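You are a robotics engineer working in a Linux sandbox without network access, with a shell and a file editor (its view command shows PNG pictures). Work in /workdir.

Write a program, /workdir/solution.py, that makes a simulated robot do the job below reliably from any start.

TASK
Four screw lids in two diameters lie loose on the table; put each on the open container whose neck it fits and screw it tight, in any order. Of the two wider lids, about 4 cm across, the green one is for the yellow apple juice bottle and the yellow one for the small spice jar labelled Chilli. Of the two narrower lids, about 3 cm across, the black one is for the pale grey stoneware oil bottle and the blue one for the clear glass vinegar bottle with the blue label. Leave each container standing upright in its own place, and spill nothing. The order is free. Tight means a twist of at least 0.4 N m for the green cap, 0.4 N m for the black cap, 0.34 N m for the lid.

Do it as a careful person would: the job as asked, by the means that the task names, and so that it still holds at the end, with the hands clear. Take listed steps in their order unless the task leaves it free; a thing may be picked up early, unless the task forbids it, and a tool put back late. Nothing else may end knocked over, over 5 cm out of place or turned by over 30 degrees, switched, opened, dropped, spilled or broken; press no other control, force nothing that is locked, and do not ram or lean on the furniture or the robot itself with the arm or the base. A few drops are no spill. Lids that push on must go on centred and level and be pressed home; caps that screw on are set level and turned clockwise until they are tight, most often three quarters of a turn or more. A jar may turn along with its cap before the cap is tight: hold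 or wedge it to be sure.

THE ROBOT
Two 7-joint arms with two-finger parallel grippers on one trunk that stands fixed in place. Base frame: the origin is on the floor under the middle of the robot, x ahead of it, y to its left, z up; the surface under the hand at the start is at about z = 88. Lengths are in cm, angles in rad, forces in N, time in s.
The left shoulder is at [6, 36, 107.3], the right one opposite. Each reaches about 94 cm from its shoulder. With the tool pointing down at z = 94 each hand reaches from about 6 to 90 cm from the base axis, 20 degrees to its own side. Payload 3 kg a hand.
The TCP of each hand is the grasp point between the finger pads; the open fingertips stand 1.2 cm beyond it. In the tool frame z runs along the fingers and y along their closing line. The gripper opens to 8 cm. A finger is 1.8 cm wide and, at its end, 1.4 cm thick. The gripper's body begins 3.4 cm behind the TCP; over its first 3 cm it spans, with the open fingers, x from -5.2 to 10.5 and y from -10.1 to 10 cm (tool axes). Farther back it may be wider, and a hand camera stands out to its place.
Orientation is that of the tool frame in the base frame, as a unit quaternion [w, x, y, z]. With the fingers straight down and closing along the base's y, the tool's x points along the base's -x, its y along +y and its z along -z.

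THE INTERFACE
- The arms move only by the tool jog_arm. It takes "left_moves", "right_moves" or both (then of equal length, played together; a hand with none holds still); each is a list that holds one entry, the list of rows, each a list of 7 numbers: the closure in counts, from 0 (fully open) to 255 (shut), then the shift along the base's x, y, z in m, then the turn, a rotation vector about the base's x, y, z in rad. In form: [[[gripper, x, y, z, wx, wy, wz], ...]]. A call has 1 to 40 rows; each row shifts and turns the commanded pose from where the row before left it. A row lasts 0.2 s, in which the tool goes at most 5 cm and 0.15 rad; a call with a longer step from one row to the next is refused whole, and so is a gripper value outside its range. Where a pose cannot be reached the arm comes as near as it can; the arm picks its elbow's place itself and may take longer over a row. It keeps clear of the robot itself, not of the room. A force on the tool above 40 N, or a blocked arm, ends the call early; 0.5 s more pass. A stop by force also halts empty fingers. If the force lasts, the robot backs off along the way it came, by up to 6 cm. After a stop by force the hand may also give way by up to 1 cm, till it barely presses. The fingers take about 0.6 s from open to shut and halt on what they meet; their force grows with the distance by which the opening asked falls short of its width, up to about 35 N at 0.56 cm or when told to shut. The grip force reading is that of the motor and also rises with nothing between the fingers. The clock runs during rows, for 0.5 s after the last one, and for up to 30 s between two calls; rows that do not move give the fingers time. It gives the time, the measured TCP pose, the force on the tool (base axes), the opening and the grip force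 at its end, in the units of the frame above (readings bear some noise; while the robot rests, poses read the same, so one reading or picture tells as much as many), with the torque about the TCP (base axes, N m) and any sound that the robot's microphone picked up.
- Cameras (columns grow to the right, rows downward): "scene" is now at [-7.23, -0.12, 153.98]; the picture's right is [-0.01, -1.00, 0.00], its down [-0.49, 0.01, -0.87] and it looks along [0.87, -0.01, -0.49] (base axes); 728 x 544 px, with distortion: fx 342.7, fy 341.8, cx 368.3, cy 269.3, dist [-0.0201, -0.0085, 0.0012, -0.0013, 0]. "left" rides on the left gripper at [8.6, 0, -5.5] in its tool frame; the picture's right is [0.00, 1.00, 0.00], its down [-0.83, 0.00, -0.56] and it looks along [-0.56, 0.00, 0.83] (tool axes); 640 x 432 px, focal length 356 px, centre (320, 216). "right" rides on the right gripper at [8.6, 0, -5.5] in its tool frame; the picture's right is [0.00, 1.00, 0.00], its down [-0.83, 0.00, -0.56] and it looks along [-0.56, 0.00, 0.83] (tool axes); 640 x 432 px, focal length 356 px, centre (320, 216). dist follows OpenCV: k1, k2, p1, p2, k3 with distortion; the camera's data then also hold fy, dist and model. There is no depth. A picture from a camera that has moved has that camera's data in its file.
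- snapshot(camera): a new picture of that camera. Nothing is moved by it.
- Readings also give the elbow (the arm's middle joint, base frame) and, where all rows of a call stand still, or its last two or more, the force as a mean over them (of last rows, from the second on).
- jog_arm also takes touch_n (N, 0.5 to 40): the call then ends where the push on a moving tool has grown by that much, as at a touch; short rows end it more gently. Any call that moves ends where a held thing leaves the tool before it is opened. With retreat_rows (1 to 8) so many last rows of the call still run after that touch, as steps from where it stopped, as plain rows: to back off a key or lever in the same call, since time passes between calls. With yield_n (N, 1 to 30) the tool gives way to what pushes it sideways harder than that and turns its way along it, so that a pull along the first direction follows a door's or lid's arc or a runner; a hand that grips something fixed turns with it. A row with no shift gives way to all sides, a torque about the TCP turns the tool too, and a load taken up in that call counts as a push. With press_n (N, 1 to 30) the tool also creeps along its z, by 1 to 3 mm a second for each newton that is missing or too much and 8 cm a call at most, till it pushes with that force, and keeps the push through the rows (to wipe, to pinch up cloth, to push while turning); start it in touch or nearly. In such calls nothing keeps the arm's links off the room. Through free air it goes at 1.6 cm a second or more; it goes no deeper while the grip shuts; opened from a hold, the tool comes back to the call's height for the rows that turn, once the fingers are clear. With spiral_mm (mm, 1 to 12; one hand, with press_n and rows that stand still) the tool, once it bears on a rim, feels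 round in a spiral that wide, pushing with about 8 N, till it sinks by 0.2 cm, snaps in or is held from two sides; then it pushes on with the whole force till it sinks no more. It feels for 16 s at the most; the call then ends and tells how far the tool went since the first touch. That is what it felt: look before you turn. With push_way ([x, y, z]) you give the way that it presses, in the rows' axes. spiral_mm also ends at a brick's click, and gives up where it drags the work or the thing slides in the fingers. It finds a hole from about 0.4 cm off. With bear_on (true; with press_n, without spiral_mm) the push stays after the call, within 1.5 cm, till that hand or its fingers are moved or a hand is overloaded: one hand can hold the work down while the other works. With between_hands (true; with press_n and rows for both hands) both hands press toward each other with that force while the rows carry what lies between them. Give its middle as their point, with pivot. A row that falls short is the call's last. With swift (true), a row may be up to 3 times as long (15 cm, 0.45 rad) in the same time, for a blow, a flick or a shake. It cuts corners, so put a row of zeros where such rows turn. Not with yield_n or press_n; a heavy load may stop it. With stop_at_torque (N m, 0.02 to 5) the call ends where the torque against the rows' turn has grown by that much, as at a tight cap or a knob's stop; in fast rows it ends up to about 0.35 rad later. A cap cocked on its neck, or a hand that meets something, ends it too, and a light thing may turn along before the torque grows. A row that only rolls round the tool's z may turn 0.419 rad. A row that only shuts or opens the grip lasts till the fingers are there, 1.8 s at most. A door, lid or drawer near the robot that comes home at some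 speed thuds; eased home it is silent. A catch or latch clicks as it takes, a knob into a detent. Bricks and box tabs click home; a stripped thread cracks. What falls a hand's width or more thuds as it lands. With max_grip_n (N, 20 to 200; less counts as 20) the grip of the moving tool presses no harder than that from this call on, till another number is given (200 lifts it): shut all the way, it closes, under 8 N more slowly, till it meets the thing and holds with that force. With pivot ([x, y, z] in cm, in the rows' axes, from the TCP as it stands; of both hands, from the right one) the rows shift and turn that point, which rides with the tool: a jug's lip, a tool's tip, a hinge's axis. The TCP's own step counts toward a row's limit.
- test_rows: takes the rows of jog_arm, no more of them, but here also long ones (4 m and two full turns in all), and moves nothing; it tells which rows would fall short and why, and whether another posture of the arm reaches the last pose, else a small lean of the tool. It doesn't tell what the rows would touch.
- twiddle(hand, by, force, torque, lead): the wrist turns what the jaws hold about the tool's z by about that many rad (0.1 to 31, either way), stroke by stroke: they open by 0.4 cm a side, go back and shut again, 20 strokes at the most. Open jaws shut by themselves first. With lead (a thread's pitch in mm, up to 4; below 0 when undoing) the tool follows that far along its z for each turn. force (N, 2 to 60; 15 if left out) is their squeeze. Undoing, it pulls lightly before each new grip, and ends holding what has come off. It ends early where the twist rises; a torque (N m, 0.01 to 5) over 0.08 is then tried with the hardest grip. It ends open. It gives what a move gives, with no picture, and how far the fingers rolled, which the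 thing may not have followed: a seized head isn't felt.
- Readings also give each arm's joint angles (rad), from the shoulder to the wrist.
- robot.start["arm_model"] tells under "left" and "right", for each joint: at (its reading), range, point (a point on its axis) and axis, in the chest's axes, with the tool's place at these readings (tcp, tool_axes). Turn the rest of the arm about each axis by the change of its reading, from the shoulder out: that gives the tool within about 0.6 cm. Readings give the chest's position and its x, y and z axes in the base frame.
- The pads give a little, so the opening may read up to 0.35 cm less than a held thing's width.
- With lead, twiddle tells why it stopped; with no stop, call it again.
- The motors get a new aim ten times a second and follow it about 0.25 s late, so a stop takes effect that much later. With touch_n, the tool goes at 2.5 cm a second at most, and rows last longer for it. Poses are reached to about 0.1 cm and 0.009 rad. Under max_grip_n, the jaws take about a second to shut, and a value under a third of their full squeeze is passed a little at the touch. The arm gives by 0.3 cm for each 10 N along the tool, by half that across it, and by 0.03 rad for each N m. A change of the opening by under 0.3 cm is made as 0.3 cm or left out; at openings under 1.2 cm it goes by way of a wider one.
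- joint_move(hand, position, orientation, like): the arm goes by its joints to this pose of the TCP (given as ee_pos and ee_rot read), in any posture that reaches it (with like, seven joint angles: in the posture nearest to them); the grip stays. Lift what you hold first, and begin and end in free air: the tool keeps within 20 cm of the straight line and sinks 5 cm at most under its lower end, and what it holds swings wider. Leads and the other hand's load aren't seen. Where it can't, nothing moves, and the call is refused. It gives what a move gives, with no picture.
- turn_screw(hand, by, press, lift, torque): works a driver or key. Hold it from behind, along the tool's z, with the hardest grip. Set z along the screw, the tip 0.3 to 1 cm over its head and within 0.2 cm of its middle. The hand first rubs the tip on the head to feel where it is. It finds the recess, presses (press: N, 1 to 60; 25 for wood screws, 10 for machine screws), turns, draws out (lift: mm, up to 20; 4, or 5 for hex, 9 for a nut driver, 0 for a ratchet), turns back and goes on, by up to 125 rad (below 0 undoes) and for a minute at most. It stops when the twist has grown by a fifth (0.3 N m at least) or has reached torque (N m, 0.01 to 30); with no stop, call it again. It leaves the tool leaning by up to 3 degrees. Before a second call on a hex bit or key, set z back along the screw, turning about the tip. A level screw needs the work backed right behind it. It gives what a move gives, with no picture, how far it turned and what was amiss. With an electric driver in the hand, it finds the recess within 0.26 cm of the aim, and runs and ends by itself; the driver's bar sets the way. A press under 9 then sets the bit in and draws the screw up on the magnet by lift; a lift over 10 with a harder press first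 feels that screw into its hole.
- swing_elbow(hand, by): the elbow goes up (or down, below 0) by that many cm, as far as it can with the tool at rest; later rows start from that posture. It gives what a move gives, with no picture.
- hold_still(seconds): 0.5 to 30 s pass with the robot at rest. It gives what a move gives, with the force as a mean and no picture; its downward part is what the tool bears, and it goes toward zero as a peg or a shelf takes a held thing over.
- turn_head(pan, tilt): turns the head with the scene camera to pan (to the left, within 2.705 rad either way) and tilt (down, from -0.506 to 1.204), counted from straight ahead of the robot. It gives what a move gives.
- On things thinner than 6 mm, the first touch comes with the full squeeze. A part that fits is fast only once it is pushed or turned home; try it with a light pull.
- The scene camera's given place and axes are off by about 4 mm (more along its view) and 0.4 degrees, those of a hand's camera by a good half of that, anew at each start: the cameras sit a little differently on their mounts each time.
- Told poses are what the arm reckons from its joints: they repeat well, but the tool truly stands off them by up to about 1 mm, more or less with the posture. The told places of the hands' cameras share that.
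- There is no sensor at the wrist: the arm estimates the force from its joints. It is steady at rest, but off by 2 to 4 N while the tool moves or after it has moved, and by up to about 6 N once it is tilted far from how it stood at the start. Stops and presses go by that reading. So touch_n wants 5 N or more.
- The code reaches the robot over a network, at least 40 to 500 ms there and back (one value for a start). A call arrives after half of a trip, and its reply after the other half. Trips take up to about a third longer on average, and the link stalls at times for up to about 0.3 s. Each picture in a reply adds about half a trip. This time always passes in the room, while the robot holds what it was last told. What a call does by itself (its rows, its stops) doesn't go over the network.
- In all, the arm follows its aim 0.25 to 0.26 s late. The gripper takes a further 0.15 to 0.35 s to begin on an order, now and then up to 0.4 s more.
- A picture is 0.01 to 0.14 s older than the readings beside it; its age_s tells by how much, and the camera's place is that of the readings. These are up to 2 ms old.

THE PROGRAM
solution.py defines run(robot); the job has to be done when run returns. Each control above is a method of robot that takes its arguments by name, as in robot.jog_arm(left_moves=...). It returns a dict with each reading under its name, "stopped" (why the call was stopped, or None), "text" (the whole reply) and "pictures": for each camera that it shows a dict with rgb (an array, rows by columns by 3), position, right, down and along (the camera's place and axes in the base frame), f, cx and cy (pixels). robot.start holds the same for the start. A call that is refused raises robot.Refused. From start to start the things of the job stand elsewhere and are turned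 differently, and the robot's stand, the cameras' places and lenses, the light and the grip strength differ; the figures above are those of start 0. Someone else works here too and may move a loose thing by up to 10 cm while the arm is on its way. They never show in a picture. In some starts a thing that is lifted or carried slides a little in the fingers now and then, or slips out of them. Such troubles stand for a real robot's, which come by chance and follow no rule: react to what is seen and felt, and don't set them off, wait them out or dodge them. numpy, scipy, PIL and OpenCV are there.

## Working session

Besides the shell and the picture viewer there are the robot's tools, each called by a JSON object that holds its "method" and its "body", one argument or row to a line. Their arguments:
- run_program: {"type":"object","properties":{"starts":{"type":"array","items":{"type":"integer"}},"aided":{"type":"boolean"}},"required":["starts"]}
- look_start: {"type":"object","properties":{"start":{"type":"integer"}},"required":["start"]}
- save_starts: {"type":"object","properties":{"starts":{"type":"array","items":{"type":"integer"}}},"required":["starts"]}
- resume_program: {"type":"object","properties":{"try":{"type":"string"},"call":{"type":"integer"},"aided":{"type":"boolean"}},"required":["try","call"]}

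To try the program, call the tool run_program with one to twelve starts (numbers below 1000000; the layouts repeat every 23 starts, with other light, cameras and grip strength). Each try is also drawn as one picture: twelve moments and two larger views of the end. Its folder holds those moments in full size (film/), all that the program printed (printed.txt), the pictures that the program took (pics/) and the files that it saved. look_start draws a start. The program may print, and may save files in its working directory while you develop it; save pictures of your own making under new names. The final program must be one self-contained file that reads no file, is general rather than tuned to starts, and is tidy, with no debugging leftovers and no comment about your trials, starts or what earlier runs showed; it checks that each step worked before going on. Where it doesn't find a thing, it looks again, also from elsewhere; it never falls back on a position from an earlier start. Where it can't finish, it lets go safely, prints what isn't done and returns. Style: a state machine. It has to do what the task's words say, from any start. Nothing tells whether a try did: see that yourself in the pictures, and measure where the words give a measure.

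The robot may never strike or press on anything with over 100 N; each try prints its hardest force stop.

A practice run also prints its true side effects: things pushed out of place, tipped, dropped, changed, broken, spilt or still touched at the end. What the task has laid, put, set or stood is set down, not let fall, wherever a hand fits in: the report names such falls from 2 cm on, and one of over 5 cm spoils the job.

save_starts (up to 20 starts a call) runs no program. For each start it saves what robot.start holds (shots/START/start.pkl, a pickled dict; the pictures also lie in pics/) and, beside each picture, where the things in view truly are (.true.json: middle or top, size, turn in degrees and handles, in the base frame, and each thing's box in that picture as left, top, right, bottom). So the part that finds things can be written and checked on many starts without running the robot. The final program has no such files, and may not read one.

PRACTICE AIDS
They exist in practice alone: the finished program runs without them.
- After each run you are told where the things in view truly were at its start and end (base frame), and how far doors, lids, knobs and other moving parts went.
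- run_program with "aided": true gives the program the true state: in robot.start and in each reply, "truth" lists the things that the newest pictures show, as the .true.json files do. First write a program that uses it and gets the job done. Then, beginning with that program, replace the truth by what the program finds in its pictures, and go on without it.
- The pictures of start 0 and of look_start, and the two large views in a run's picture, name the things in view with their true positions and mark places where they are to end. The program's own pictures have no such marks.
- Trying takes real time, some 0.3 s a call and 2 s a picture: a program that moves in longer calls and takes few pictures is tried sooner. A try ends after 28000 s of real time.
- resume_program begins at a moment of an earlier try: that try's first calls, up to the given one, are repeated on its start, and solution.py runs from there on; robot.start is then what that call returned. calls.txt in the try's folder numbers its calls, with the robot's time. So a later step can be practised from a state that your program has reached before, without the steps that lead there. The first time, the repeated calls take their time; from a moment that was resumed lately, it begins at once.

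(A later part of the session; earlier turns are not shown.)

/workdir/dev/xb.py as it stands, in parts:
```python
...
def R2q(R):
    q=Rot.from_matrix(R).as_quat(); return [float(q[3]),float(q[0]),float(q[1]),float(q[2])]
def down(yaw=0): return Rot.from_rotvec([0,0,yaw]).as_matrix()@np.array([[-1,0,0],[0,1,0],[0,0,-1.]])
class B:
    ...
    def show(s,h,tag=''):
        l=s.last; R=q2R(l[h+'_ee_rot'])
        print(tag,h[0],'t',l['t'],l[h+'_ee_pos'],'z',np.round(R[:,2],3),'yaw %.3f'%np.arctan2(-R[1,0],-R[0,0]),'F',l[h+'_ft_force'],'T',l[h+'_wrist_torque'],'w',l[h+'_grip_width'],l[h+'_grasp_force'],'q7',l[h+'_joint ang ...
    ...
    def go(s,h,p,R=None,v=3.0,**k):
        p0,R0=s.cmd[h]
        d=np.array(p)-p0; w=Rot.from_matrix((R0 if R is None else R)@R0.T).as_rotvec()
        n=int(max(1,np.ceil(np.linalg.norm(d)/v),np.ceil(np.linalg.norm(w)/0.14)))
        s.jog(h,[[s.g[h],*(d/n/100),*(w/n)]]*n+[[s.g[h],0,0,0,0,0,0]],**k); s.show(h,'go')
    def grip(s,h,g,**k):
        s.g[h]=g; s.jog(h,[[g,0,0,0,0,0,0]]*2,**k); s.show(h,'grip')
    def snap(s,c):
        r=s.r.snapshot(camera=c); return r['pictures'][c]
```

```bash
cd /workdir; cut -c1-250 runs/004_start0/printed.txt | head -60
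```

```text
      stoneware [64.7, 5.3, 98.7] yaw -95.0 tilt 0 | black cap [64.8, 5.3, 109.1] yaw -176.0 tilt 0
turn l t 25.8 [64.71, 5.36, 109.83] z [ 0.008 -0.007 -1.   ] yaw -2.099 F [-3.1, 3.1, 10.6] T [0.12, -0.05, -0.11] w 3.07 34.0 q7 -1.527  []
      stoneware [64.7, 5.4, 98.7] yaw -95.0 tilt 0 | black cap [64.7, 5.3, 109.0] yaw 160.0 tilt 0
turn l t 27.1 [64.75, 5.36, 109.8] z [ 0.002 -0.008 -1.   ] yaw -2.524 F [-3.7, 1.2, 11.8] T [-0.08, -0.37, -0.08] w 3.07 34.1 q7 -1.939  []
      stoneware [64.7, 5.4, 98.7] yaw -95.0 tilt 0 | black cap [64.8, 5.3, 109.0] yaw 136.0 tilt 0
turn l t 28.6 [64.72, 5.33, 109.78] z [ 0.003 -0.008 -1.   ] yaw -2.937 F [-1.7, 2.5, 9.3] T [-0.33, 0.13, -0.09] w 3.07 34.1 q7 -2.339  []
      stoneware [64.7, 5.3, 98.7] yaw -95.0 tilt 0 | black cap [64.7, 5.3, 109.0] yaw 112.0 tilt 0
turn l t 29.9 [64.71, 5.29, 109.77] z [ 0.001 -0.01  -1.   ] yaw 2.919 F [-2.7, 2.0, 8.3] T [-0.5, -0.09, -0.04] w 3.04 34.1 q7 -2.752  []
      stoneware [64.7, 5.3, 98.7] yaw -96.0 tilt 0 | black cap [64.7, 5.3, 108.9] yaw 88.0 tilt 1
turn l t 31.4 [64.69, 5.24, 109.75] z [-0.004 -0.011 -1.   ] yaw 2.499 F [-3.1, 0.7, 10.3] T [-0.6, -0.04, 0.0] w 3.07 34.1 q7 -3.157  []
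      stoneware [64.7, 5.3, 98.7] yaw -96.0 tilt 0 | black cap [64.7, 5.2, 108.9] yaw 63.0 tilt 1
turn l t 32.8 [64.71, 5.28, 109.72] z [-0.009 -0.011 -1.   ] yaw 2.080 F [-1.3, 1.5, 9.1] T [-0.39, 0.19, -0.09] w 3.04 34.1 q7 -3.559  []
      stoneware [64.7, 5.3, 98.7] yaw -96.0 tilt 0 | black cap [64.7, 5.3, 108.9] yaw 39.0 tilt 1
grip l t 34.8 [64.69, 5.27, 109.72] z [-0.011 -0.014 -1.   ] yaw 2.078 F [-0.7, 1.6, -1.5] T [-0.14, -0.11, -0.06] w 4.84 0.1 q7 -3.56  []
back l t 37.2 [64.74, 5.41, 109.18] z [-0.001 -0.002 -1.   ] yaw -0.997 F [0.0, 0.3, -2.1] T [-0.05, 0.04, 0.0] w 4.84 0.0 q7 -0.456  []
      stoneware [64.8, 5.4, 98.6] yaw -96.0 tilt 0 | black cap [64.8, 5.4, 108.9] yaw 39.0 tilt 0
grip l t 38.8 [64.75, 5.34, 109.12] z [-0.002  0.001 -1.   ] yaw -1.002 F [0.1, 0.5, -1.5] T [0.06, -0.1, 0.01] w 3.07 35.2 q7 -0.459  []
turn l t 40.2 [64.7, 5.26, 109.09] z [ 0.004 -0.001 -1.   ] yaw -1.418 F [-1.8, -0.7, 13.2] T [-0.01, -0.03, 0.14] w 3.07 34.9 q7 -0.864  []
      stoneware [64.7, 5.3, 98.6] yaw -107.0 tilt 0 | black cap [64.7, 5.3, 108.9] yaw 16.0 tilt 0
turn l t 41.6 [64.69, 5.31, 109.09] z [ 0.002 -0.003 -1.   ] yaw -1.837 F [-2.9, 1.6, 11.1] T [-0.17, 0.15, 0.02] w 3.07 35.0 q7 -1.272  []
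      stoneware [64.7, 5.3, 98.6] yaw -130.0 tilt 0 | black cap [64.7, 5.3, 108.9] yaw -8.0 tilt 0
turn l t 43.0 [64.7, 5.31, 109.09] z [ 0.001 -0.002 -1.   ] yaw -2.261 F [-1.4, -0.2, 9.9] T [0.07, -0.11, 0.03] w 3.07 34.6 q7 -1.682  []
      stoneware [64.8, 5.3, 98.7] yaw -154.0 tilt 0 | black cap [64.8, 5.3, 108.9] yaw -32.0 tilt 0
turn l t 44.5 [64.66, 5.28, 109.08] z [ 0.002  0.    -1.   ] yaw -2.677 F [-1.2, 0.2, 10.7] T [0.04, -0.01, -0.06] w 3.07 34.5 q7 -2.084  []
      stoneware [64.7, 5.3, 98.6] yaw -177.0 tilt 0 | black cap [64.7, 5.3, 108.9] yaw -55.0 tilt 0
turn l t 46.0 [64.71, 5.28, 109.08] z [ 0.002  0.004 -1.   ] yaw -3.102 F [-4.0, 1.0, 8.4] T [-0.11, -0.42, -0.04] w 3.07 34.6 q7 -2.491  []
      stoneware [64.8, 5.3, 98.7] yaw 159.0 tilt 0 | black cap [64.8, 5.3, 108.9] yaw -79.0 tilt 0
turn l t 47.4 [64.76, 5.34, 109.07] z [ 0.004  0.001 -1.   ] yaw 2.767 F [-1.2, 1.7, 10.3] T [-0.23, -0.22, 0.01] w 3.07 35.2 q7 -2.89  []
      stoneware [64.8, 5.3, 98.7] yaw 136.0 tilt 0 | black cap [64.8, 5.3, 108.9] yaw -102.0 tilt 0
turn l t 48.8 [64.72, 5.31, 109.06] z [ 0.006 -0.    -1.   ] yaw 2.342 F [-1.2, 0.5, 11.0] T [-0.23, -0.34, 0.17] w 3.07 35.1 q7 -3.3  []
      stoneware [64.8, 5.3, 98.6] yaw 112.0 tilt 0 | black cap [64.8, 5.3, 108.9] yaw -127.0 tilt 0
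grip l t 51.2 [64.71, 5.3, 109.06] z [ 0.004  0.    -1.   ] yaw 2.340 F [-1.1, 1.9, -1.9] T [-0.27, -0.22, 0.08] w 4.87 0.2 q7 -3.3  []
back l t 53.6 [64.74, 5.35, 108.46] z [-0.001 -0.002 -1.   ] yaw -0.730 F [0.7, -0.1, -2.7] T [-0.04, 0.12, -0.15] w 4.87 0.0 q7 -0.197  []
      stoneware [64.8, 5.3, 98.6] yaw 111.0 tilt 0 | black cap [64.8, 5.3, 108.9] yaw -127.0 tilt 0
grip l t 55.3 [64.72, 5.33, 108.48] z [-0.001 -0.002 -1.   ] yaw -0.741 F [0.0, -1.0, -2.0] T [-0.01, 0.07, -0.1] w 3.1 34.6 q7 -0.204  []
turn l t 56.7 [64.82, 5.28, 108.44] z [ 0.013 -0.006 -1.   ] yaw -1.153 F [-1.6, 0.3, 20.2] T [-0.07, -0.04, 0.03] w 3.07 34.4 q7 -0.607  []
      stoneware [64.9, 5.2, 98.6] yaw 90.0 tilt 0 | black cap [64.9, 5.2, 108.9] yaw -149.0 tilt 0
turn l t 58.1 [64.76, 5.19, 108.34] z [ 0.014 -0.006 -1.   ] yaw -1.576 F [-1.5, -0.4, 20.2] T [-0.23, -0.25, 0.11] w 3.04 35.1 q7 -1.014  []
      stoneware [64.8, 5.1, 98.6] yaw 73.0 tilt 0 | black cap [64.8, 5.1, 108.9] yaw -167.0 tilt 0
turn l t 59.5 [64.82, 5.22, 108.31] z [ 0.012 -0.007 -1.   ] yaw -1.996 F [0.3, 1.2, 18.7] T [-0.23, 0.11, 0.23] w 3.04 35.0 q7 -1.422  []
      stoneware [64.8, 5.1, 98.6] yaw 50.0 tilt 0 | black cap [64.8, 5.1, 108.9] yaw 169.0 tilt 0
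turn l t 60.9 [64.83, 5.21, 108.3] z [ 0.012 -0.008 -1.   ] yaw -2.410 F [-0.6, -1.1, 19.8] T [-0.13, -0.05, 0.24] w 3.04 35.2 q7 -1.822  []
      stoneware [64.8, 5.2, 98.6] yaw 27.0 tilt 0 | black cap [64.8, 5.1, 108.9] yaw 145.0 tilt 0
turn l t 62.3 [64.83, 5.25, 108.28] z [ 0.011 -0.008 -1.   ] yaw -2.830 F [-2.3, -0.3, 20.9] T [-0.11, -0.07, 0.15] w 3.04 35.6 q7 -2.231  []
      stoneware [64.8, 5.2, 98.6] yaw 4.0 tilt 0 | black cap [64.8, 5.2, 108.9] yaw 122.0 tilt 0
turn l t 63.7 [64.82, 5.17, 108.27] z [ 0.01  -0.005 -1.   ] yaw 3.030 F [0.1, -0.2, 19.1] T [-0.21, -0.17, 0.16] w 3.04 34.7 q7 -2.635  []
      stoneware [64.8, 5.2, 98.6] yaw -20.0 tilt 0 | black cap [64.8, 5.2, 108.9] yaw 98.0 tilt 0
turn l t 65.3 [64.72, 5.22, 108.28] z [ 0.014 -0.008 -1.   ] yaw 2.611 F [0.4, -2.1, 22.3] T [-0.12, -0.08, 0.23] w 3.04 34.9 q7 -3.039  []
      stoneware [64.7, 5.2, 98.7] yaw -44.0 tilt 0 | black cap [64.7, 5.3, 108.9] yaw 74.0 tilt 0
grip l t 67.8 [64.82, 5.22, 108.26] z [ 0.009 -0.011 -1.   ] yaw 2.611 F [-0.8, 0.5, -2.7] T [-0.12, -0.24, -0.11] w 4.84 0.0 q7 -3.04  []
back l t 70.2 [64.76, 5.43, 106.94] z [-0.001  0.002 -1.   ] yaw -0.468 F [-2.8, 0.4, -0.4] T [-0.06, -0.29, -0.07] w 4.84 0.1 q7 0.061  []
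      stoneware [64.7, 5.2, 98.6] yaw -44.0 tilt 0 | black cap [64.7, 5.2, 108.9] yaw 74.0 tilt 0
grip l t 72.5 [64.73, 5.38, 106.92] z [ 0.001  0.004 -1.   ] yaw -0.476 F [-3.5, 0.3, -0.5] T [0.05, -0.45, 0.0] w 2.57 35.0 q7 0.054  []
turn l t 74.0 [64.84, 5.22, 106.79] z [ 0.016 -0.008 -1.   ] yaw -0.892 F [-0.9, 2.5, 21.6] T [-0.37, -0.32, 0.19] w 2.57 35.2 q7 -0.351  []
      stoneware [64.9, 5.2, 98.6] yaw -65.0 tilt 0 | black cap [64.9, 5.2, 108.9] yaw 53.0 tilt 0
turn l t 75.4 [64.79, 5.12, 106.43] z [ 0.011 -0.011 -1.   ] yaw -1.313 F [0.6, -0.7, 22.3] T [-0.31, -0.06, 0.3] w 2.64 35.0 q7 -0.757  []
      stoneware [64.8, 5.1, 98.6] yaw -86.0 tilt 0 | black cap [64.8, 5.1, 108.9] yaw 31.0 tilt 0
turn l t 76.8 [64.8, 5.13, 106.27] z [ 0.01  -0.015 -1.   ] yaw -1.729 F [-3.1, 0.0, 27.7] T [-0.02, 0.04, 0.17] w 2.64 35.3 q7 -1.162  []
      stoneware [64.8, 5.1, 98.6] yaw -107.0 tilt 0 | black cap [64.8, 5.1, 108.9] yaw 11.0 tilt 0
turn l t 78.2 [64.75, 5.02, 106.27] z [ 0.007 -0.012 -1.   ] yaw -2.152 F [-3.8, -2.0, 30.1] T [-0.03, -0.01, 0.12] w 2.64 35.3 q7 -1.567  []
```

```bash
cd /workdir; cat > dev/kin0.py <<'E'
import numpy as np
# modified DH of the arm, cm
DH=[(0,0,0),(0,0,-np.pi/2),(0,31.6,np.pi/2),(8.25,0,np.pi/2),(-8.25,38.4,-np.pi/2),(0,0,np.pi/2),(8.8,0,np.pi/2)]
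def std(q):
    q=np.array(q,float); return np.array([q[0],q[1],q[2],-q[3],q[4],np.pi-q[5],q[6]+np.pi/4])
def frames(h,q):
    T=np.eye(4); T[:3,3]=[6,-36,107.3]; out=[]
    for (a,d,al),t in zip(DH,std(q)):
        ca,sa,c,s=np.cos(al),np.sin(al),np.cos(t),np.sin(t)
        T=T@np.array([[c,-s,0,a],[s*ca,c*ca,-sa,-d*sa],[s*sa,c*sa,ca,d*ca],[0,0,0,1]]); out.append(T)
    c,s=np.cos(3*np.pi/4),np.sin(3*np.pi/4)
    out.append(T@np.array([[c,-s,0,0],[s,c,0,0],[0,0,1,20.7],[0,0,0,1]]))
    if h=='left':
        M=np.diag([1,-1,1,1.]); out=[M@F for F in out]; out[-1]=out[-1]@M
    return out
if __name__=='__main__':
    import pickle
    for s in range(6):
        d=pickle.load(open(f'/workdir/shots/{s}/start.pkl','rb'))
        for h in ('left','right'):
            F=frames(h,d['arm_model'][h]['at']); print(h,np.round(F[-1][:3,3]-d[h+'_ee_pos'],2),np.round(F[3][:3,3]-d[h+'_elbow'],2),np.round(F[-1][:3,:3].ravel(),2))
E
python3 dev/kin0.py
cat > solution.py <<'E'
import sys; sys.path.insert(0,'/workdir/dev')
from xb import *
def frame(z,x):
    z=np.array(z,float); z/=np.linalg.norm(z); x=np.array(x,float); x-=z*(x@z); x/=np.linalg.norm(x); return np.c_[x,np.cross(z,x),z]
def run(robot):
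    b=B(robot); log=[]
    b.go('right',[45,-15,130],down())
    # left camera looks along -y horizontally
    a=np.arcsin(0.5606)
    R=frame([0,-np.cos(a),-np.sin(a)],[0,np.sin(a),-np.cos(a)])
    p=np.array([45,15,136])-R@[8.6,0,-5.5]
    b.go('left',[50,25,135],down())
    b.last=robot.joint_move(hand='left',position=p.tolist(),orientation=R2q(R)); b.show('left'); print(b.last['text'])
    for yaw in (0,np.pi/2,-np.pi/2,np.pi/4):
        b.go('right',[45,-15,130],down(yaw))
        log.append((b.last,b.snap('left'),b.snap('scene')))
    b.go('right',[45,-15,130],down(-np.pi/2)); b.grip('right',128)
    log.append((b.last,b.snap('left'),b.snap('scene')))
    b.go('right',[45,-15,130],down(0))
    r=robot.test_rows(right_moves=[[[128,0,0.01,0,0,0,0]]*30]); print(r)
    pickle.dump(log,open('log.pkl','wb'))
E
```

```text
left [-0.01  0.02 -0.  ] [-0.05 -0.04 -0.06] [-1. -0. -0. -0.  1. -0.  0. -0. -1.]
right [0.   0.02 0.01] [-0.    0.01  0.02] [-1.  0. -0.  0.  1. -0.  0. -0. -1.]
left [ 0.  0. -0.] [-0.06 -0.01  0.03] [-1.  0. -0.  0.  1. -0.  0. -0. -1.]
right [-0.01  0.02 -0.03] [ 0.03  0.04 -0.06] [-1.  0. -0.  0.  1. -0.  0. -0. -1.]
left [-0.01 -0.    0.  ] [-0.04  0.03  0.03] [-1.  0. -0.  0.  1.  0.  0.  0. -1.]
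right [-0.    0.01  0.01] [ 0.03 -0.01  0.01] [-1. -0. -0. -0.  1.  0.  0.  0. -1.]
left [-0.01 -0.01  0.01] [-0.05 -0.05  0.04] [-1.  0.  0.  0.  1. -0. -0. -0. -1.]
right [0.01 0.   0.02] [ 0.04 -0.02 -0.03] [-1. -0. -0. -0.  1.  0.  0.  0. -1.]
left [0.   0.   0.01] [-0.02  0.03 -0.01] [-1.  0. -0.  0.  1.  0.  0.  0. -1.]
right [-0.    0.   -0.01] [0.01 0.06 0.03] [-1.  0.  0.  0.  1. -0. -0. -0. -1.]
left [ 0.    0.03 -0.  ] [-0.04  0.02 -0.01] [-1.  0.  0.  0.  1. -0. -0. -0. -1.]
right [-0.    0.02  0.01] [0.   0.02 0.01] [-1.  0. -0.  0.  1. -0.  0. -0. -1.]
```

{"method": "run_program", "body": {
  "starts": [0]
}}

```text
start 0: the program ran to its end; ended at 36 s after 21 calls; force stops 0; side effects: none; picture: runs/005_start0/film.png
truly, at the start (base frame, cm): apple juice bottle middle [52.1, 32.7, 97.9], turned 63.0 degrees; stoneware oil bottle middle [64.7, 5.4, 98.6], turned -95.0 degrees; condiment bottle middle [65.5, -31.7, 99.6], turned -151.0 degrees; spice jar middle [61.1, -22.2, 93.0], turned -138.0 degrees; green cap middle [55.0, 20.0, 88.8], turned -90.0 degrees; black cap middle [55.0, 5.0, 88.8], turned -90.0 degrees; lid middle [55.0, -23.0, 88.9], turned -90.0 degrees; red cherry middle [81.1, 31.7, 89.6], turned -149.0 degrees; lid middle [55.0, -9.0, 88.9], turned -90.0 degrees; red cherry middle [83.4, 30.4, 89.6], turned -90.0 degrees; red cherry middle [80.5, 34.3, 89.6], turned 160.0 degrees
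truly, at the end (base frame, cm): apple juice bottle middle [52.1, 32.7, 97.9], turned 63.0 degrees; stoneware oil bottle middle [64.7, 5.4, 98.6], turned -95.0 degrees; condiment bottle middle [65.5, -31.7, 99.6], turned -151.0 degrees; spice jar middle [61.1, -22.2, 93.0], turned -138.0 degrees; lid middle [55.0, -9.0, 88.9], turned -90.0 degrees; lid middle [55.0, -23.0, 88.9], turned -90.0 degrees
1.   ] yaw -0.002 F [0.7, -0.6, -0.2] T [0.21, 0.21, -0.18] w 8.0 0.1 q7 0.435  []
go l t 3.9 [49.99, 25.03, 135.01] z [ 0.    -0.002 -1.   ] yaw -0.000 F [-2.9, 0.8, -1.5] T [0.02, -0.45, -0.13] w 8.0 0.0 q7 0.236  []
 l t 7.0 [45.0, 5.62, 140.07] z [ 0.001 -0.828 -0.56 ] yaw -1.574 F [-0.3, 2.6, -1.2] T [-0.05, -0.03, -0.08] w 8.0 0.1 q7 -1.304  []
t: 7.0
left_ee_pos: [45.0, 5.62, 140.07]
left_ee_rot: [0.332, 0.625, 0.624, -0.331]
left_ft_force: [-0.3, 2.6, -1.2]
left_wrist_torque: [-0.05, -0.03, -0.08]
left_grip_width: 8.0
left_grasp_force: 0.1
left_joint angles: [0.407, -0.414, -0.023, 1.934, 0.918, 1.285, -1.304]
left_elbow: [1.3, 38.21, 139.48]
right_ee_pos: [44.96, -15.0, 130.01]
right_ee_rot: [0.0, 0.001, 1.0, 0.0]
right_ft_force: [-0.5, -0.4, -0.2]
right_wrist_torque: [-0.1, 0.09, -0.09]
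right_grip_width: 8.0
right_grasp_force: 0.0
right_joint angles: [0.237, -0.333, 0.202, 1.827, 0.065, 1.641, 0.435]
right_elbow: [3.0, -35.0, 139.81]
chest position: [0.0, -0.02, 107.3]
chest axes: [[1.0, 0.0, 0.0001], [0.0, 1.0, 0.0], [-0.0001, 0.0, 1.0]]
head pan, tilt: [-0.014, 0.515]
go r t 8.2 [44.97, -15.0, 130.01] z [ 0.  0. -1.] yaw -0.002 F [-0.4, -0.5, -0.2] T [-0.1, 0.11, -0.09] w 8.0 0.1 q7 0.435  []
go r t 12.5 [44.99, -14.95, 130.02] z [ 0.003  0.    -1.   ] yaw 1.574 F [-0.5, 0.9, -1.0] T [0.04, 0.05, -0.02] w 8.0 0.1 q7 -1.089  []
go r t 19.0 [44.99, -14.99, 130.03] z [ 0.003 -0.    -1.   ] yaw -1.576 F [0.3, 0.4, 0.3] T [0.18, 0.11, 0.11] w 8.0 0.1 q7 1.946  []
go r t 24.4 [44.97, -14.99, 130.05] z [-0.003  0.003 -1.   ] yaw 0.784 F [1.0, 0.0, 0.2] T [0.08, 0.06, 0.08] w 8.0 0.1 q7 -0.328  []
go r t 29.7 [44.97, -15.0, 130.02] z [ 0.003 -0.    -1.   ] yaw -1.574 F [0.4, -0.4, -1.1] T [0.09, 0.08, -0.01] w 8.0 0.1 q7 1.941  []
grip r t 31.5 [44.97, -15.0, 130.02] z [ 0.003 -0.    -1.   ] yaw -1.574 F [0.5, -0.2, -1.0] T [0.08, 0.09, -0.04] w 4.0 0.0 q7 1.939  []
go r t 35.8 [44.97, -14.96, 130.04] z [ 0.  0. -1.] yaw -0.002 F [0.7, -1.0, 0.1] T [0.16, 0.14, -0.11] w 4.0 0.1 q7 0.429  []
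{'stopped': None, 'text': 'right hand would fall short: row 17, 18, 19, 20, 21, 22, 23, 24, 25, 26, 27, 28, 29, 30 (row 17: the arm would meet the other arm; short by 0.5 cm and 0.0 rad; no clear posture reaches the last pose from here)', 'right hand would fall short': 'row 17, 18, 19, 20, 21, 22, 23, 24, 25, 26, 27, 28, 29, 30 (row 17: the arm would meet the other arm; short by 0.5 cm and 0.0 rad; no clear posture reaches the last pose from here)', 'pictures': {}}
```

```bash
cd /workdir; cat > dev/geo_view.py <<'E'
import pickle,numpy as np,cv2,sys
sys.path.insert(0,'dev')
from xb import q2R
log=pickle.load(open('runs/005_start0/log.pkl','rb'))
def proj(c,P):
    d=np.array(P)-c['position']; z=d@c['along']; return np.stack([c['cx']+c['f']*(d@c['right'])/z,c['cy']+c['f']*(d@c['down'])/z],-1)
ims=[]
for i in (0,1,2,4):
    l,c,s=log[i]; im=cv2.resize(c['rgb'][:,130:510],None,fx=2,fy=2,interpolation=cv2.INTER_CUBIC)
    p=np.array(l['right_ee_pos'])
    for dx in range(-12,13,2):
        for dz in range(-2,26,2):
            u=(proj(c,p+[dx,0,dz])-[130,0])*2
            cv2.circle(im,tuple(int(v) for v in u),2,(255,0,0) if dx==0 or dz==0 else (255,255,0),-1)
    ims.append(im)
cv2.imwrite('out/hand.png',np.vstack([np.hstack(ims[:2]),np.hstack(ims[2:])])[...,::-1])
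E
python3 dev/geo_view.py
```

```text
(no output)
```

View /workdir/out/hand.png

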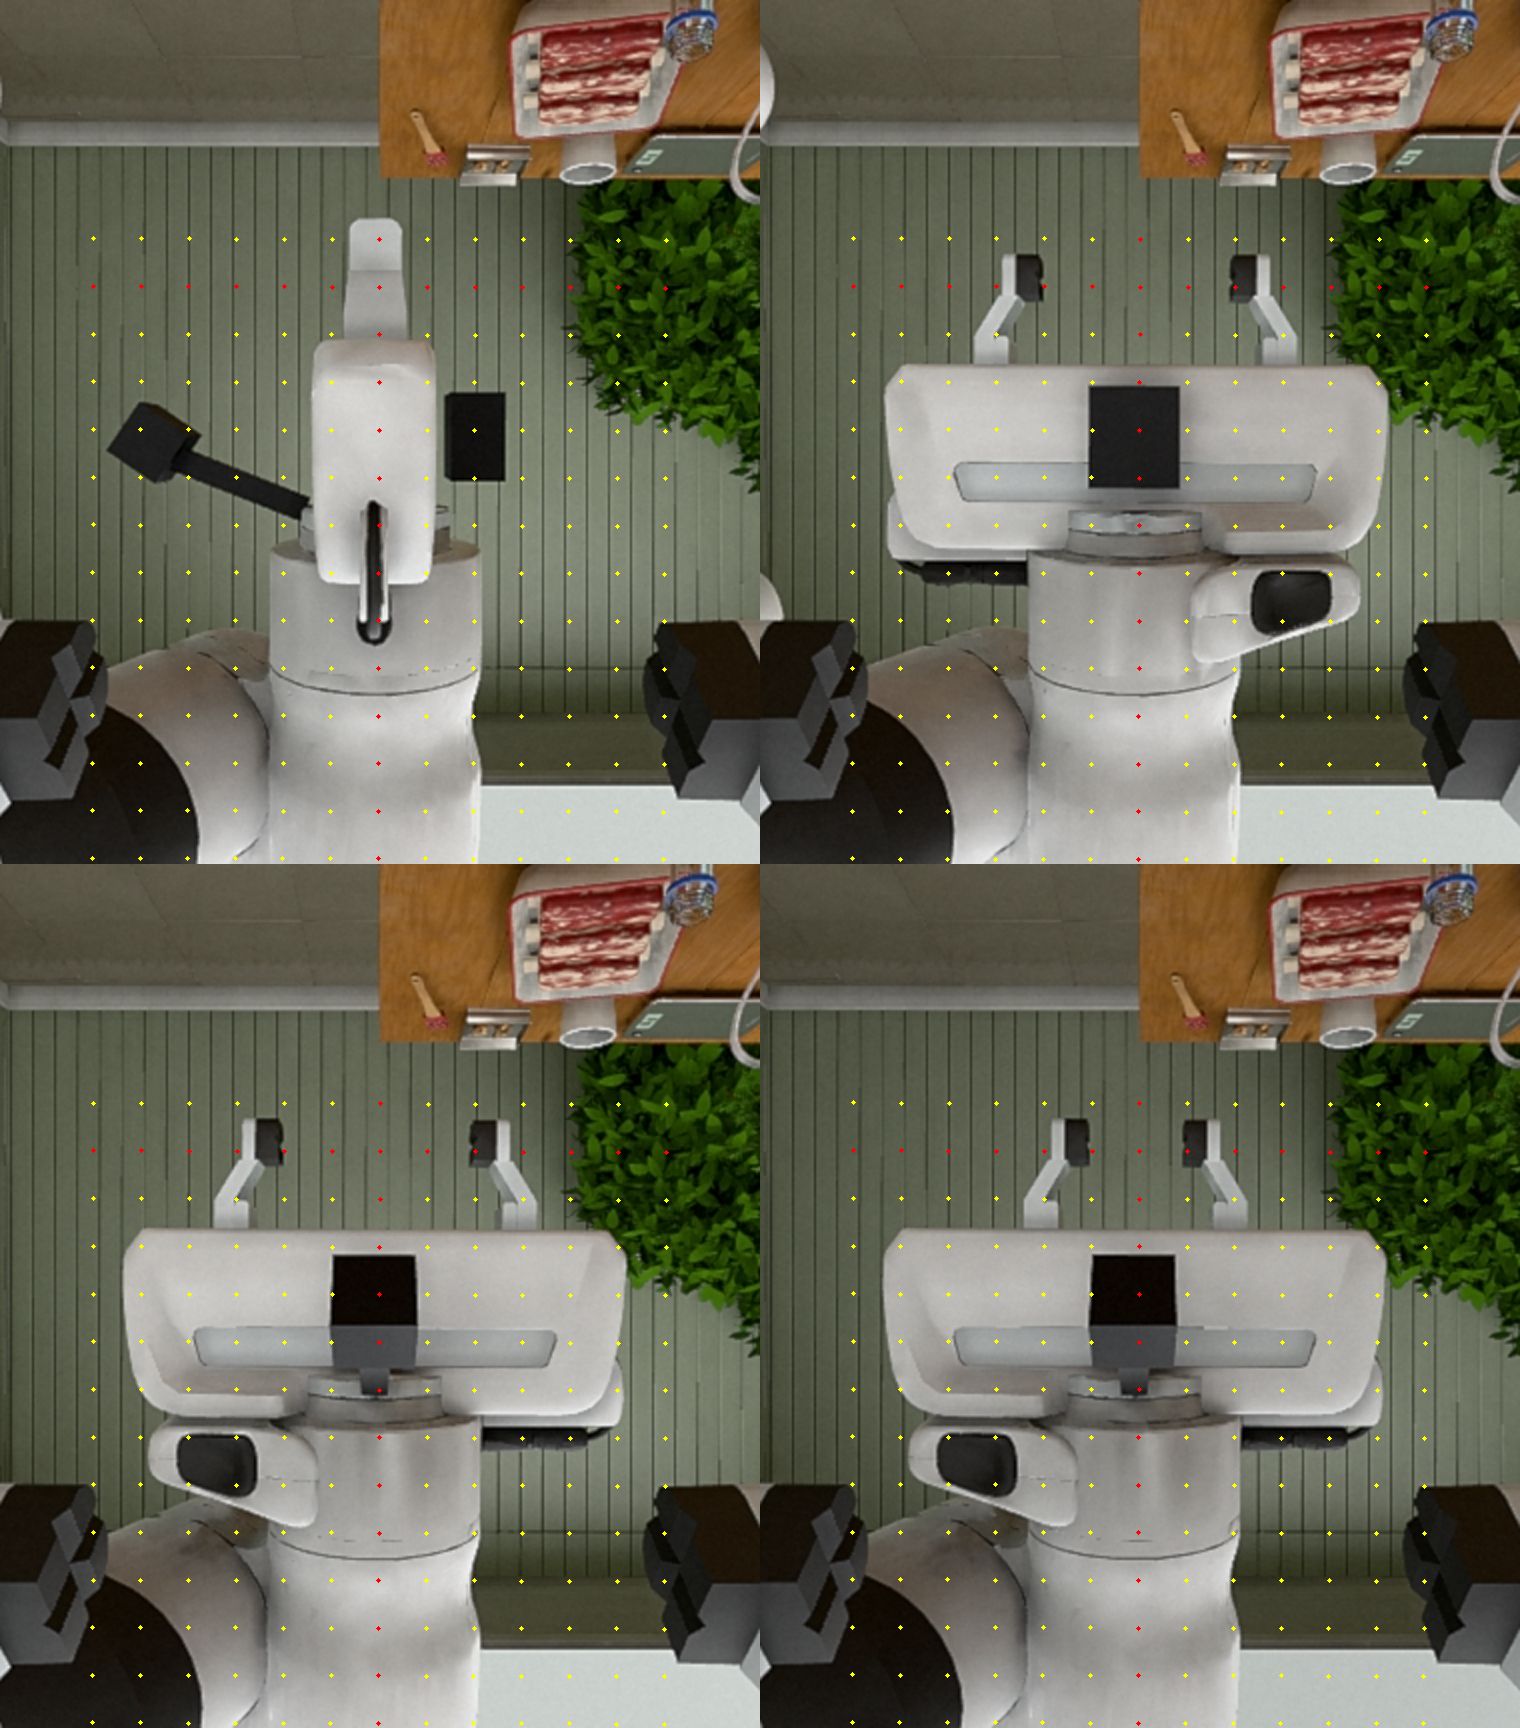

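```bash
cd /workdir; cat > dev/kin.py <<'E'
import numpy as np
from scipy.spatial.transform import Rotation
SHOULDER = np.array([6.0, -36.0, 107.3])
LINKS = [(0, 0, 0), (0, 0, -1), (0, 31.6, 1), (8.25, 0, 1), (-8.25, 38.4, -1), (0, 0, 1), (8.8, 0, 1)]
JOINT_SIGN = np.array([1, 1, 1, -1, 1, -1, 1.0])
JOINT_ZERO = np.array([0, 0, 0, 0, 0, np.pi, np.pi / 4])
LOW = np.array([-2.862, -1.727, -2.862, 0.105, -2.862, -0.575, -3.647])
HIGH = np.array([2.862, 1.727, 2.862, 3.036, 2.862, 3.124, 2.076])
MIRROR = np.diag([1.0, -1.0, 1.0, 1.0])
def pose(p, R):
    T = np.eye(4); T[:3, :3] = R; T[:3, 3] = p; return T
TOOL = pose([0, 0, 20.7], Rotation.from_rotvec([0, 0, 0.75 * np.pi]).as_matrix())
def link_frames(hand, q):
    q = np.atleast_2d(q) * JOINT_SIGN + JOINT_ZERO
    out = np.empty((len(q), 8, 4, 4)); T = pose(SHOULDER, np.eye(3))
    for i, (a, d, tw) in enumerate(LINKS):
        c, s = np.cos(q[:, i]), np.sin(q[:, i]); ca = 1 - abs(tw)
        A = np.zeros((len(q), 4, 4))
        A[:, 0, 0], A[:, 0, 1], A[:, 1, 0], A[:, 1, 1], A[:, 2, 0], A[:, 2, 1] = c, -s, s * ca, c * ca, s * tw, c * tw
        A[:, 1:3, 2] = -tw, ca; A[:, :, 3] = a, -d * tw, d * ca, 1
        out[:, i] = T = T @ A
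    out[:, 7] = T @ TOOL
    if hand == 'left':
        out = MIRROR @ out; out[:, 7] = out[:, 7] @ MIRROR
    return out
def solve(hand, q, goal, steps=12, stride=0.4):
    q = np.array(np.atleast_2d(q), float); sign = JOINT_SIGN * (-1 if hand == 'left' else 1)
    for i in range(steps + 1):
        F = link_frames(hand, q); tool = F[:, 7]
        err = np.hstack([(goal[..., :3, 3] - tool[:, :3, 3]) / 50, Rotation.from_matrix(goal[..., :3, :3] @ tool[:, :3, :3].transpose(0, 2, 1)).as_rotvec()])
        miss = np.linalg.norm(err, axis=1)
        if i == steps or miss.max() < 3e-4: return q, miss < 2e-3
        axes = F[:, :7, :3, 2] * sign[:, None]
        J = np.concatenate([np.cross(axes, tool[:, None, :3, 3] - F[:, :7, :3, 3]) / 50, axes], 2)
        dq = (J @ np.linalg.solve(J.transpose(0, 2, 1) @ J + 1e-4 * np.eye(6), err[..., None]))[..., 0]
        dq *= np.minimum(1, stride / np.maximum(np.abs(dq).max(1), 1e-9))[:, None]
        q = np.clip(q + dq, LOW + 0.08, HIGH - 0.08)
def frame(z,x):
    z=np.array(z,float); z/=np.linalg.norm(z); x=np.array(x,float); x-=z*(x@z); x/=np.linalg.norm(x); return np.c_[x,np.cross(z,x),z]
def side(az,pitch=0):
    return frame([np.cos(az)*np.cos(pitch),np.sin(az)*np.cos(pitch),-np.sin(pitch)],[0,0,1])
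if __name__=='__main__':
    np.set_printoptions(precision=2,suppress=True,linewidth=200)
    rng=np.random.default_rng(0)
    for h,p,az in [('right',[60,5.6,96],0.65),('right',[60,5.6,96],0.0),('right',[60,5.6,96],1.3),('right',[54,34,96],0.97),('right',[50,-12,93.8],1.0),('right',[53,-35,96],0.5)]:
        q0=np.array([0.3,0.5,0,1.8,0,-0.2,0])+rng.normal(size=(300,7))*[0.7,0.5,0.8,0.3,1.3,0.6,1.5]
        q,ok=solve(h,np.clip(q0,LOW,HIGH),pose(p,side(az)),40)
        F=link_frames(h,q[ok]); print(h,p,az,ok.sum())
        for i in np.argsort(-F[:,3,2,3])[::max(1,ok.sum()//7)]: print('  ',q[ok][i],'elbow',F[i,3,:3,3],'wrist',F[i,4,:3,3])
E
python3 dev/kin.py
```

```text
right [60, 5.6, 96] 0.65 0
right [60, 5.6, 96] 0.0 103
   [ 0.83  0.49  0.02  2.07 -2.21  1.2  -0.47] elbow [ 20.88 -19.59 131.3 ] wrist [ 39.3    1.64 103.86]
   [ 0.95  0.49 -0.11  2.06 -2.18  1.16 -0.44] elbow [ 19.64 -18.45 131.23] wrist [ 39.3    1.85 103.96]
   [ 0.5   0.52  0.37  2.08 -2.3   1.31 -0.54] elbow [ 24.16 -22.65 130.94] wrist [ 39.3    1.06 103.54]
   [ 0.24  0.59  0.64  2.1  -2.39  1.41 -0.62] elbow [ 27.2  -25.64 129.88] wrist [ 39.3    0.47 103.15]
   [ 1.61  0.7  -0.85  2.02 -1.98  0.84 -0.27] elbow [ 11.21 -11.16 127.85] wrist [ 39.3    3.23 104.48]
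   [ 1.94  1.28 -1.36  1.97 -1.67  0.3  -0.09] elbow [  2.42  -4.39 114.69] wrist [ 39.3    4.78 104.76]
   [ 1.8   1.5  -1.08  1.76  1.69 -0.49 -3.22] elbow [  5.97  -3.38 105.61] wrist [39.3   6.3  87.23]
   [ 1.98  1.63 -1.55  1.98 -1.37 -0.   -0.14] elbow [  0.89  -3.82 105.12] wrist [ 39.3    4.39 104.72]
right [60, 5.6, 96] 1.3 149
   [ 0.5   0.49 -0.03  2.07  2.23  1.2   0.46] elbow [ 25.51 -25.68 131.37] wrist [ 50.69 -13.3  103.88]
   [0.3  0.5  0.19 2.06 2.18 1.13 0.42] elbow [ 26.78 -28.08 131.22] wrist [ 51.03 -13.39 104.05]
   [0.   0.55 0.51 2.05 2.1  1.01 0.35] elbow [ 28.74 -31.96 130.39] wrist [ 51.56 -13.54 104.27]
   [ 1.27  0.69 -0.86  2.12  2.5   1.49  0.71] elbow [ 19.08 -14.52 128.13] wrist [ 48.95 -12.81 102.68]
   [-0.5   0.94  1.12  2.    1.87  0.6   0.16] elbow [ 33.8  -42.84 123.02] wrist [ 53.13 -13.97 104.69]
   [-0.49  1.5   1.08  1.8  -1.61 -0.49 -3.14] elbow [ 37.49 -44.51 105.75] wrist [ 54.5  -14.36  87.2 ]
   [-0.49  1.5   1.08  1.8  -1.61 -0.49 -3.14] elbow [ 37.49 -44.52 105.72] wrist [ 54.5  -14.36  87.2 ]
   [ 2.61 -1.59 -2.    1.78 -1.73 -0.41 -3.1 ] elbow [ 37.01 -45.48 103.38] wrist [ 54.86 -14.45  87.21]
right [54, 34, 96] 0.97 0
right [50, -12, 93.8] 1.0 102
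   [ 0.31  0.17 -0.07  2.69  2.36  1.38  0.21] elbow [ 19.11 -32.42 137.  ] wrist [ 37.3  -28.44 102.41]
   [0.05 0.18 0.18 2.68 2.34 1.35 0.18] elbow [ 19.49 -33.85 136.96] wrist [ 37.49 -28.57 102.46]
   [-0.2   0.19  0.42  2.68  2.32  1.31  0.15] elbow [ 19.88 -35.39 136.86] wrist [ 37.69 -28.7  102.5 ]
   [ 1.28  0.32 -0.99  2.71  2.48  1.54  0.36] elbow [ 16.64 -24.46 135.94] wrist [ 36.2  -27.74 102.03]
   [-1.07  0.61  1.23  2.62  2.18  0.95 -0.12] elbow [ 22.63 -50.28 131.51] wrist [ 39.68 -29.98 102.54]
   [-1.44 -0.75  1.87  2.75  2.78  1.76  0.7 ] elbow [ 10.88 -11.85 128.74] wrist [ 34.07 -26.37 100.55]
   [-1.31  1.57  1.37  2.46  2.3   0.21 -0.87] elbow [ 21.84 -64.52 105.75] wrist [ 44.49 -33.06  99.45]
   [ 2.02  1.58 -1.16  2.75 -2.78  1.76  1.42] elbow [ -0.91  -4.28 103.76] wrist [ 31.49 -24.72  95.1 ]
right [53, -35, 96] 0.5 84
   [ 0.02  0.03 -0.27  2.8   2.37  1.35  0.22] elbow [ 15.01 -38.05 138.62] wrist [ 33.91 -43.22 104.58]
   [-0.26  0.03  0.01  2.8   2.36  1.35  0.22] elbow [ 14.95 -38.33 138.62] wrist [ 33.93 -43.26 104.59]
   [-0.53  0.03  0.28  2.8   2.36  1.34  0.21] elbow [ 14.88 -38.62 138.62] wrist [ 33.95 -43.3  104.6 ]
   [-0.87  0.04  0.61  2.8   2.35  1.33  0.2 ] elbow [ 14.78 -39.06 138.61] wrist [ 33.98 -43.36 104.62]
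   [ 1.68 -0.09 -1.96  2.79  2.33  1.29  0.17] elbow [ 14.28 -41.14 138.47] wrist [ 34.14 -43.65 104.68]
   [-1.86  1.12  1.44  2.66  2.2   0.52 -0.46] elbow [  5.6  -66.08 120.01] wrist [ 36.72 -48.38 103.87]
   [ 1.64  1.56 -1.17  2.87 -2.78  1.74  1.45] elbow [ 11.3   -3.9  104.49] wrist [ 30.64 -37.25  97.03]
```

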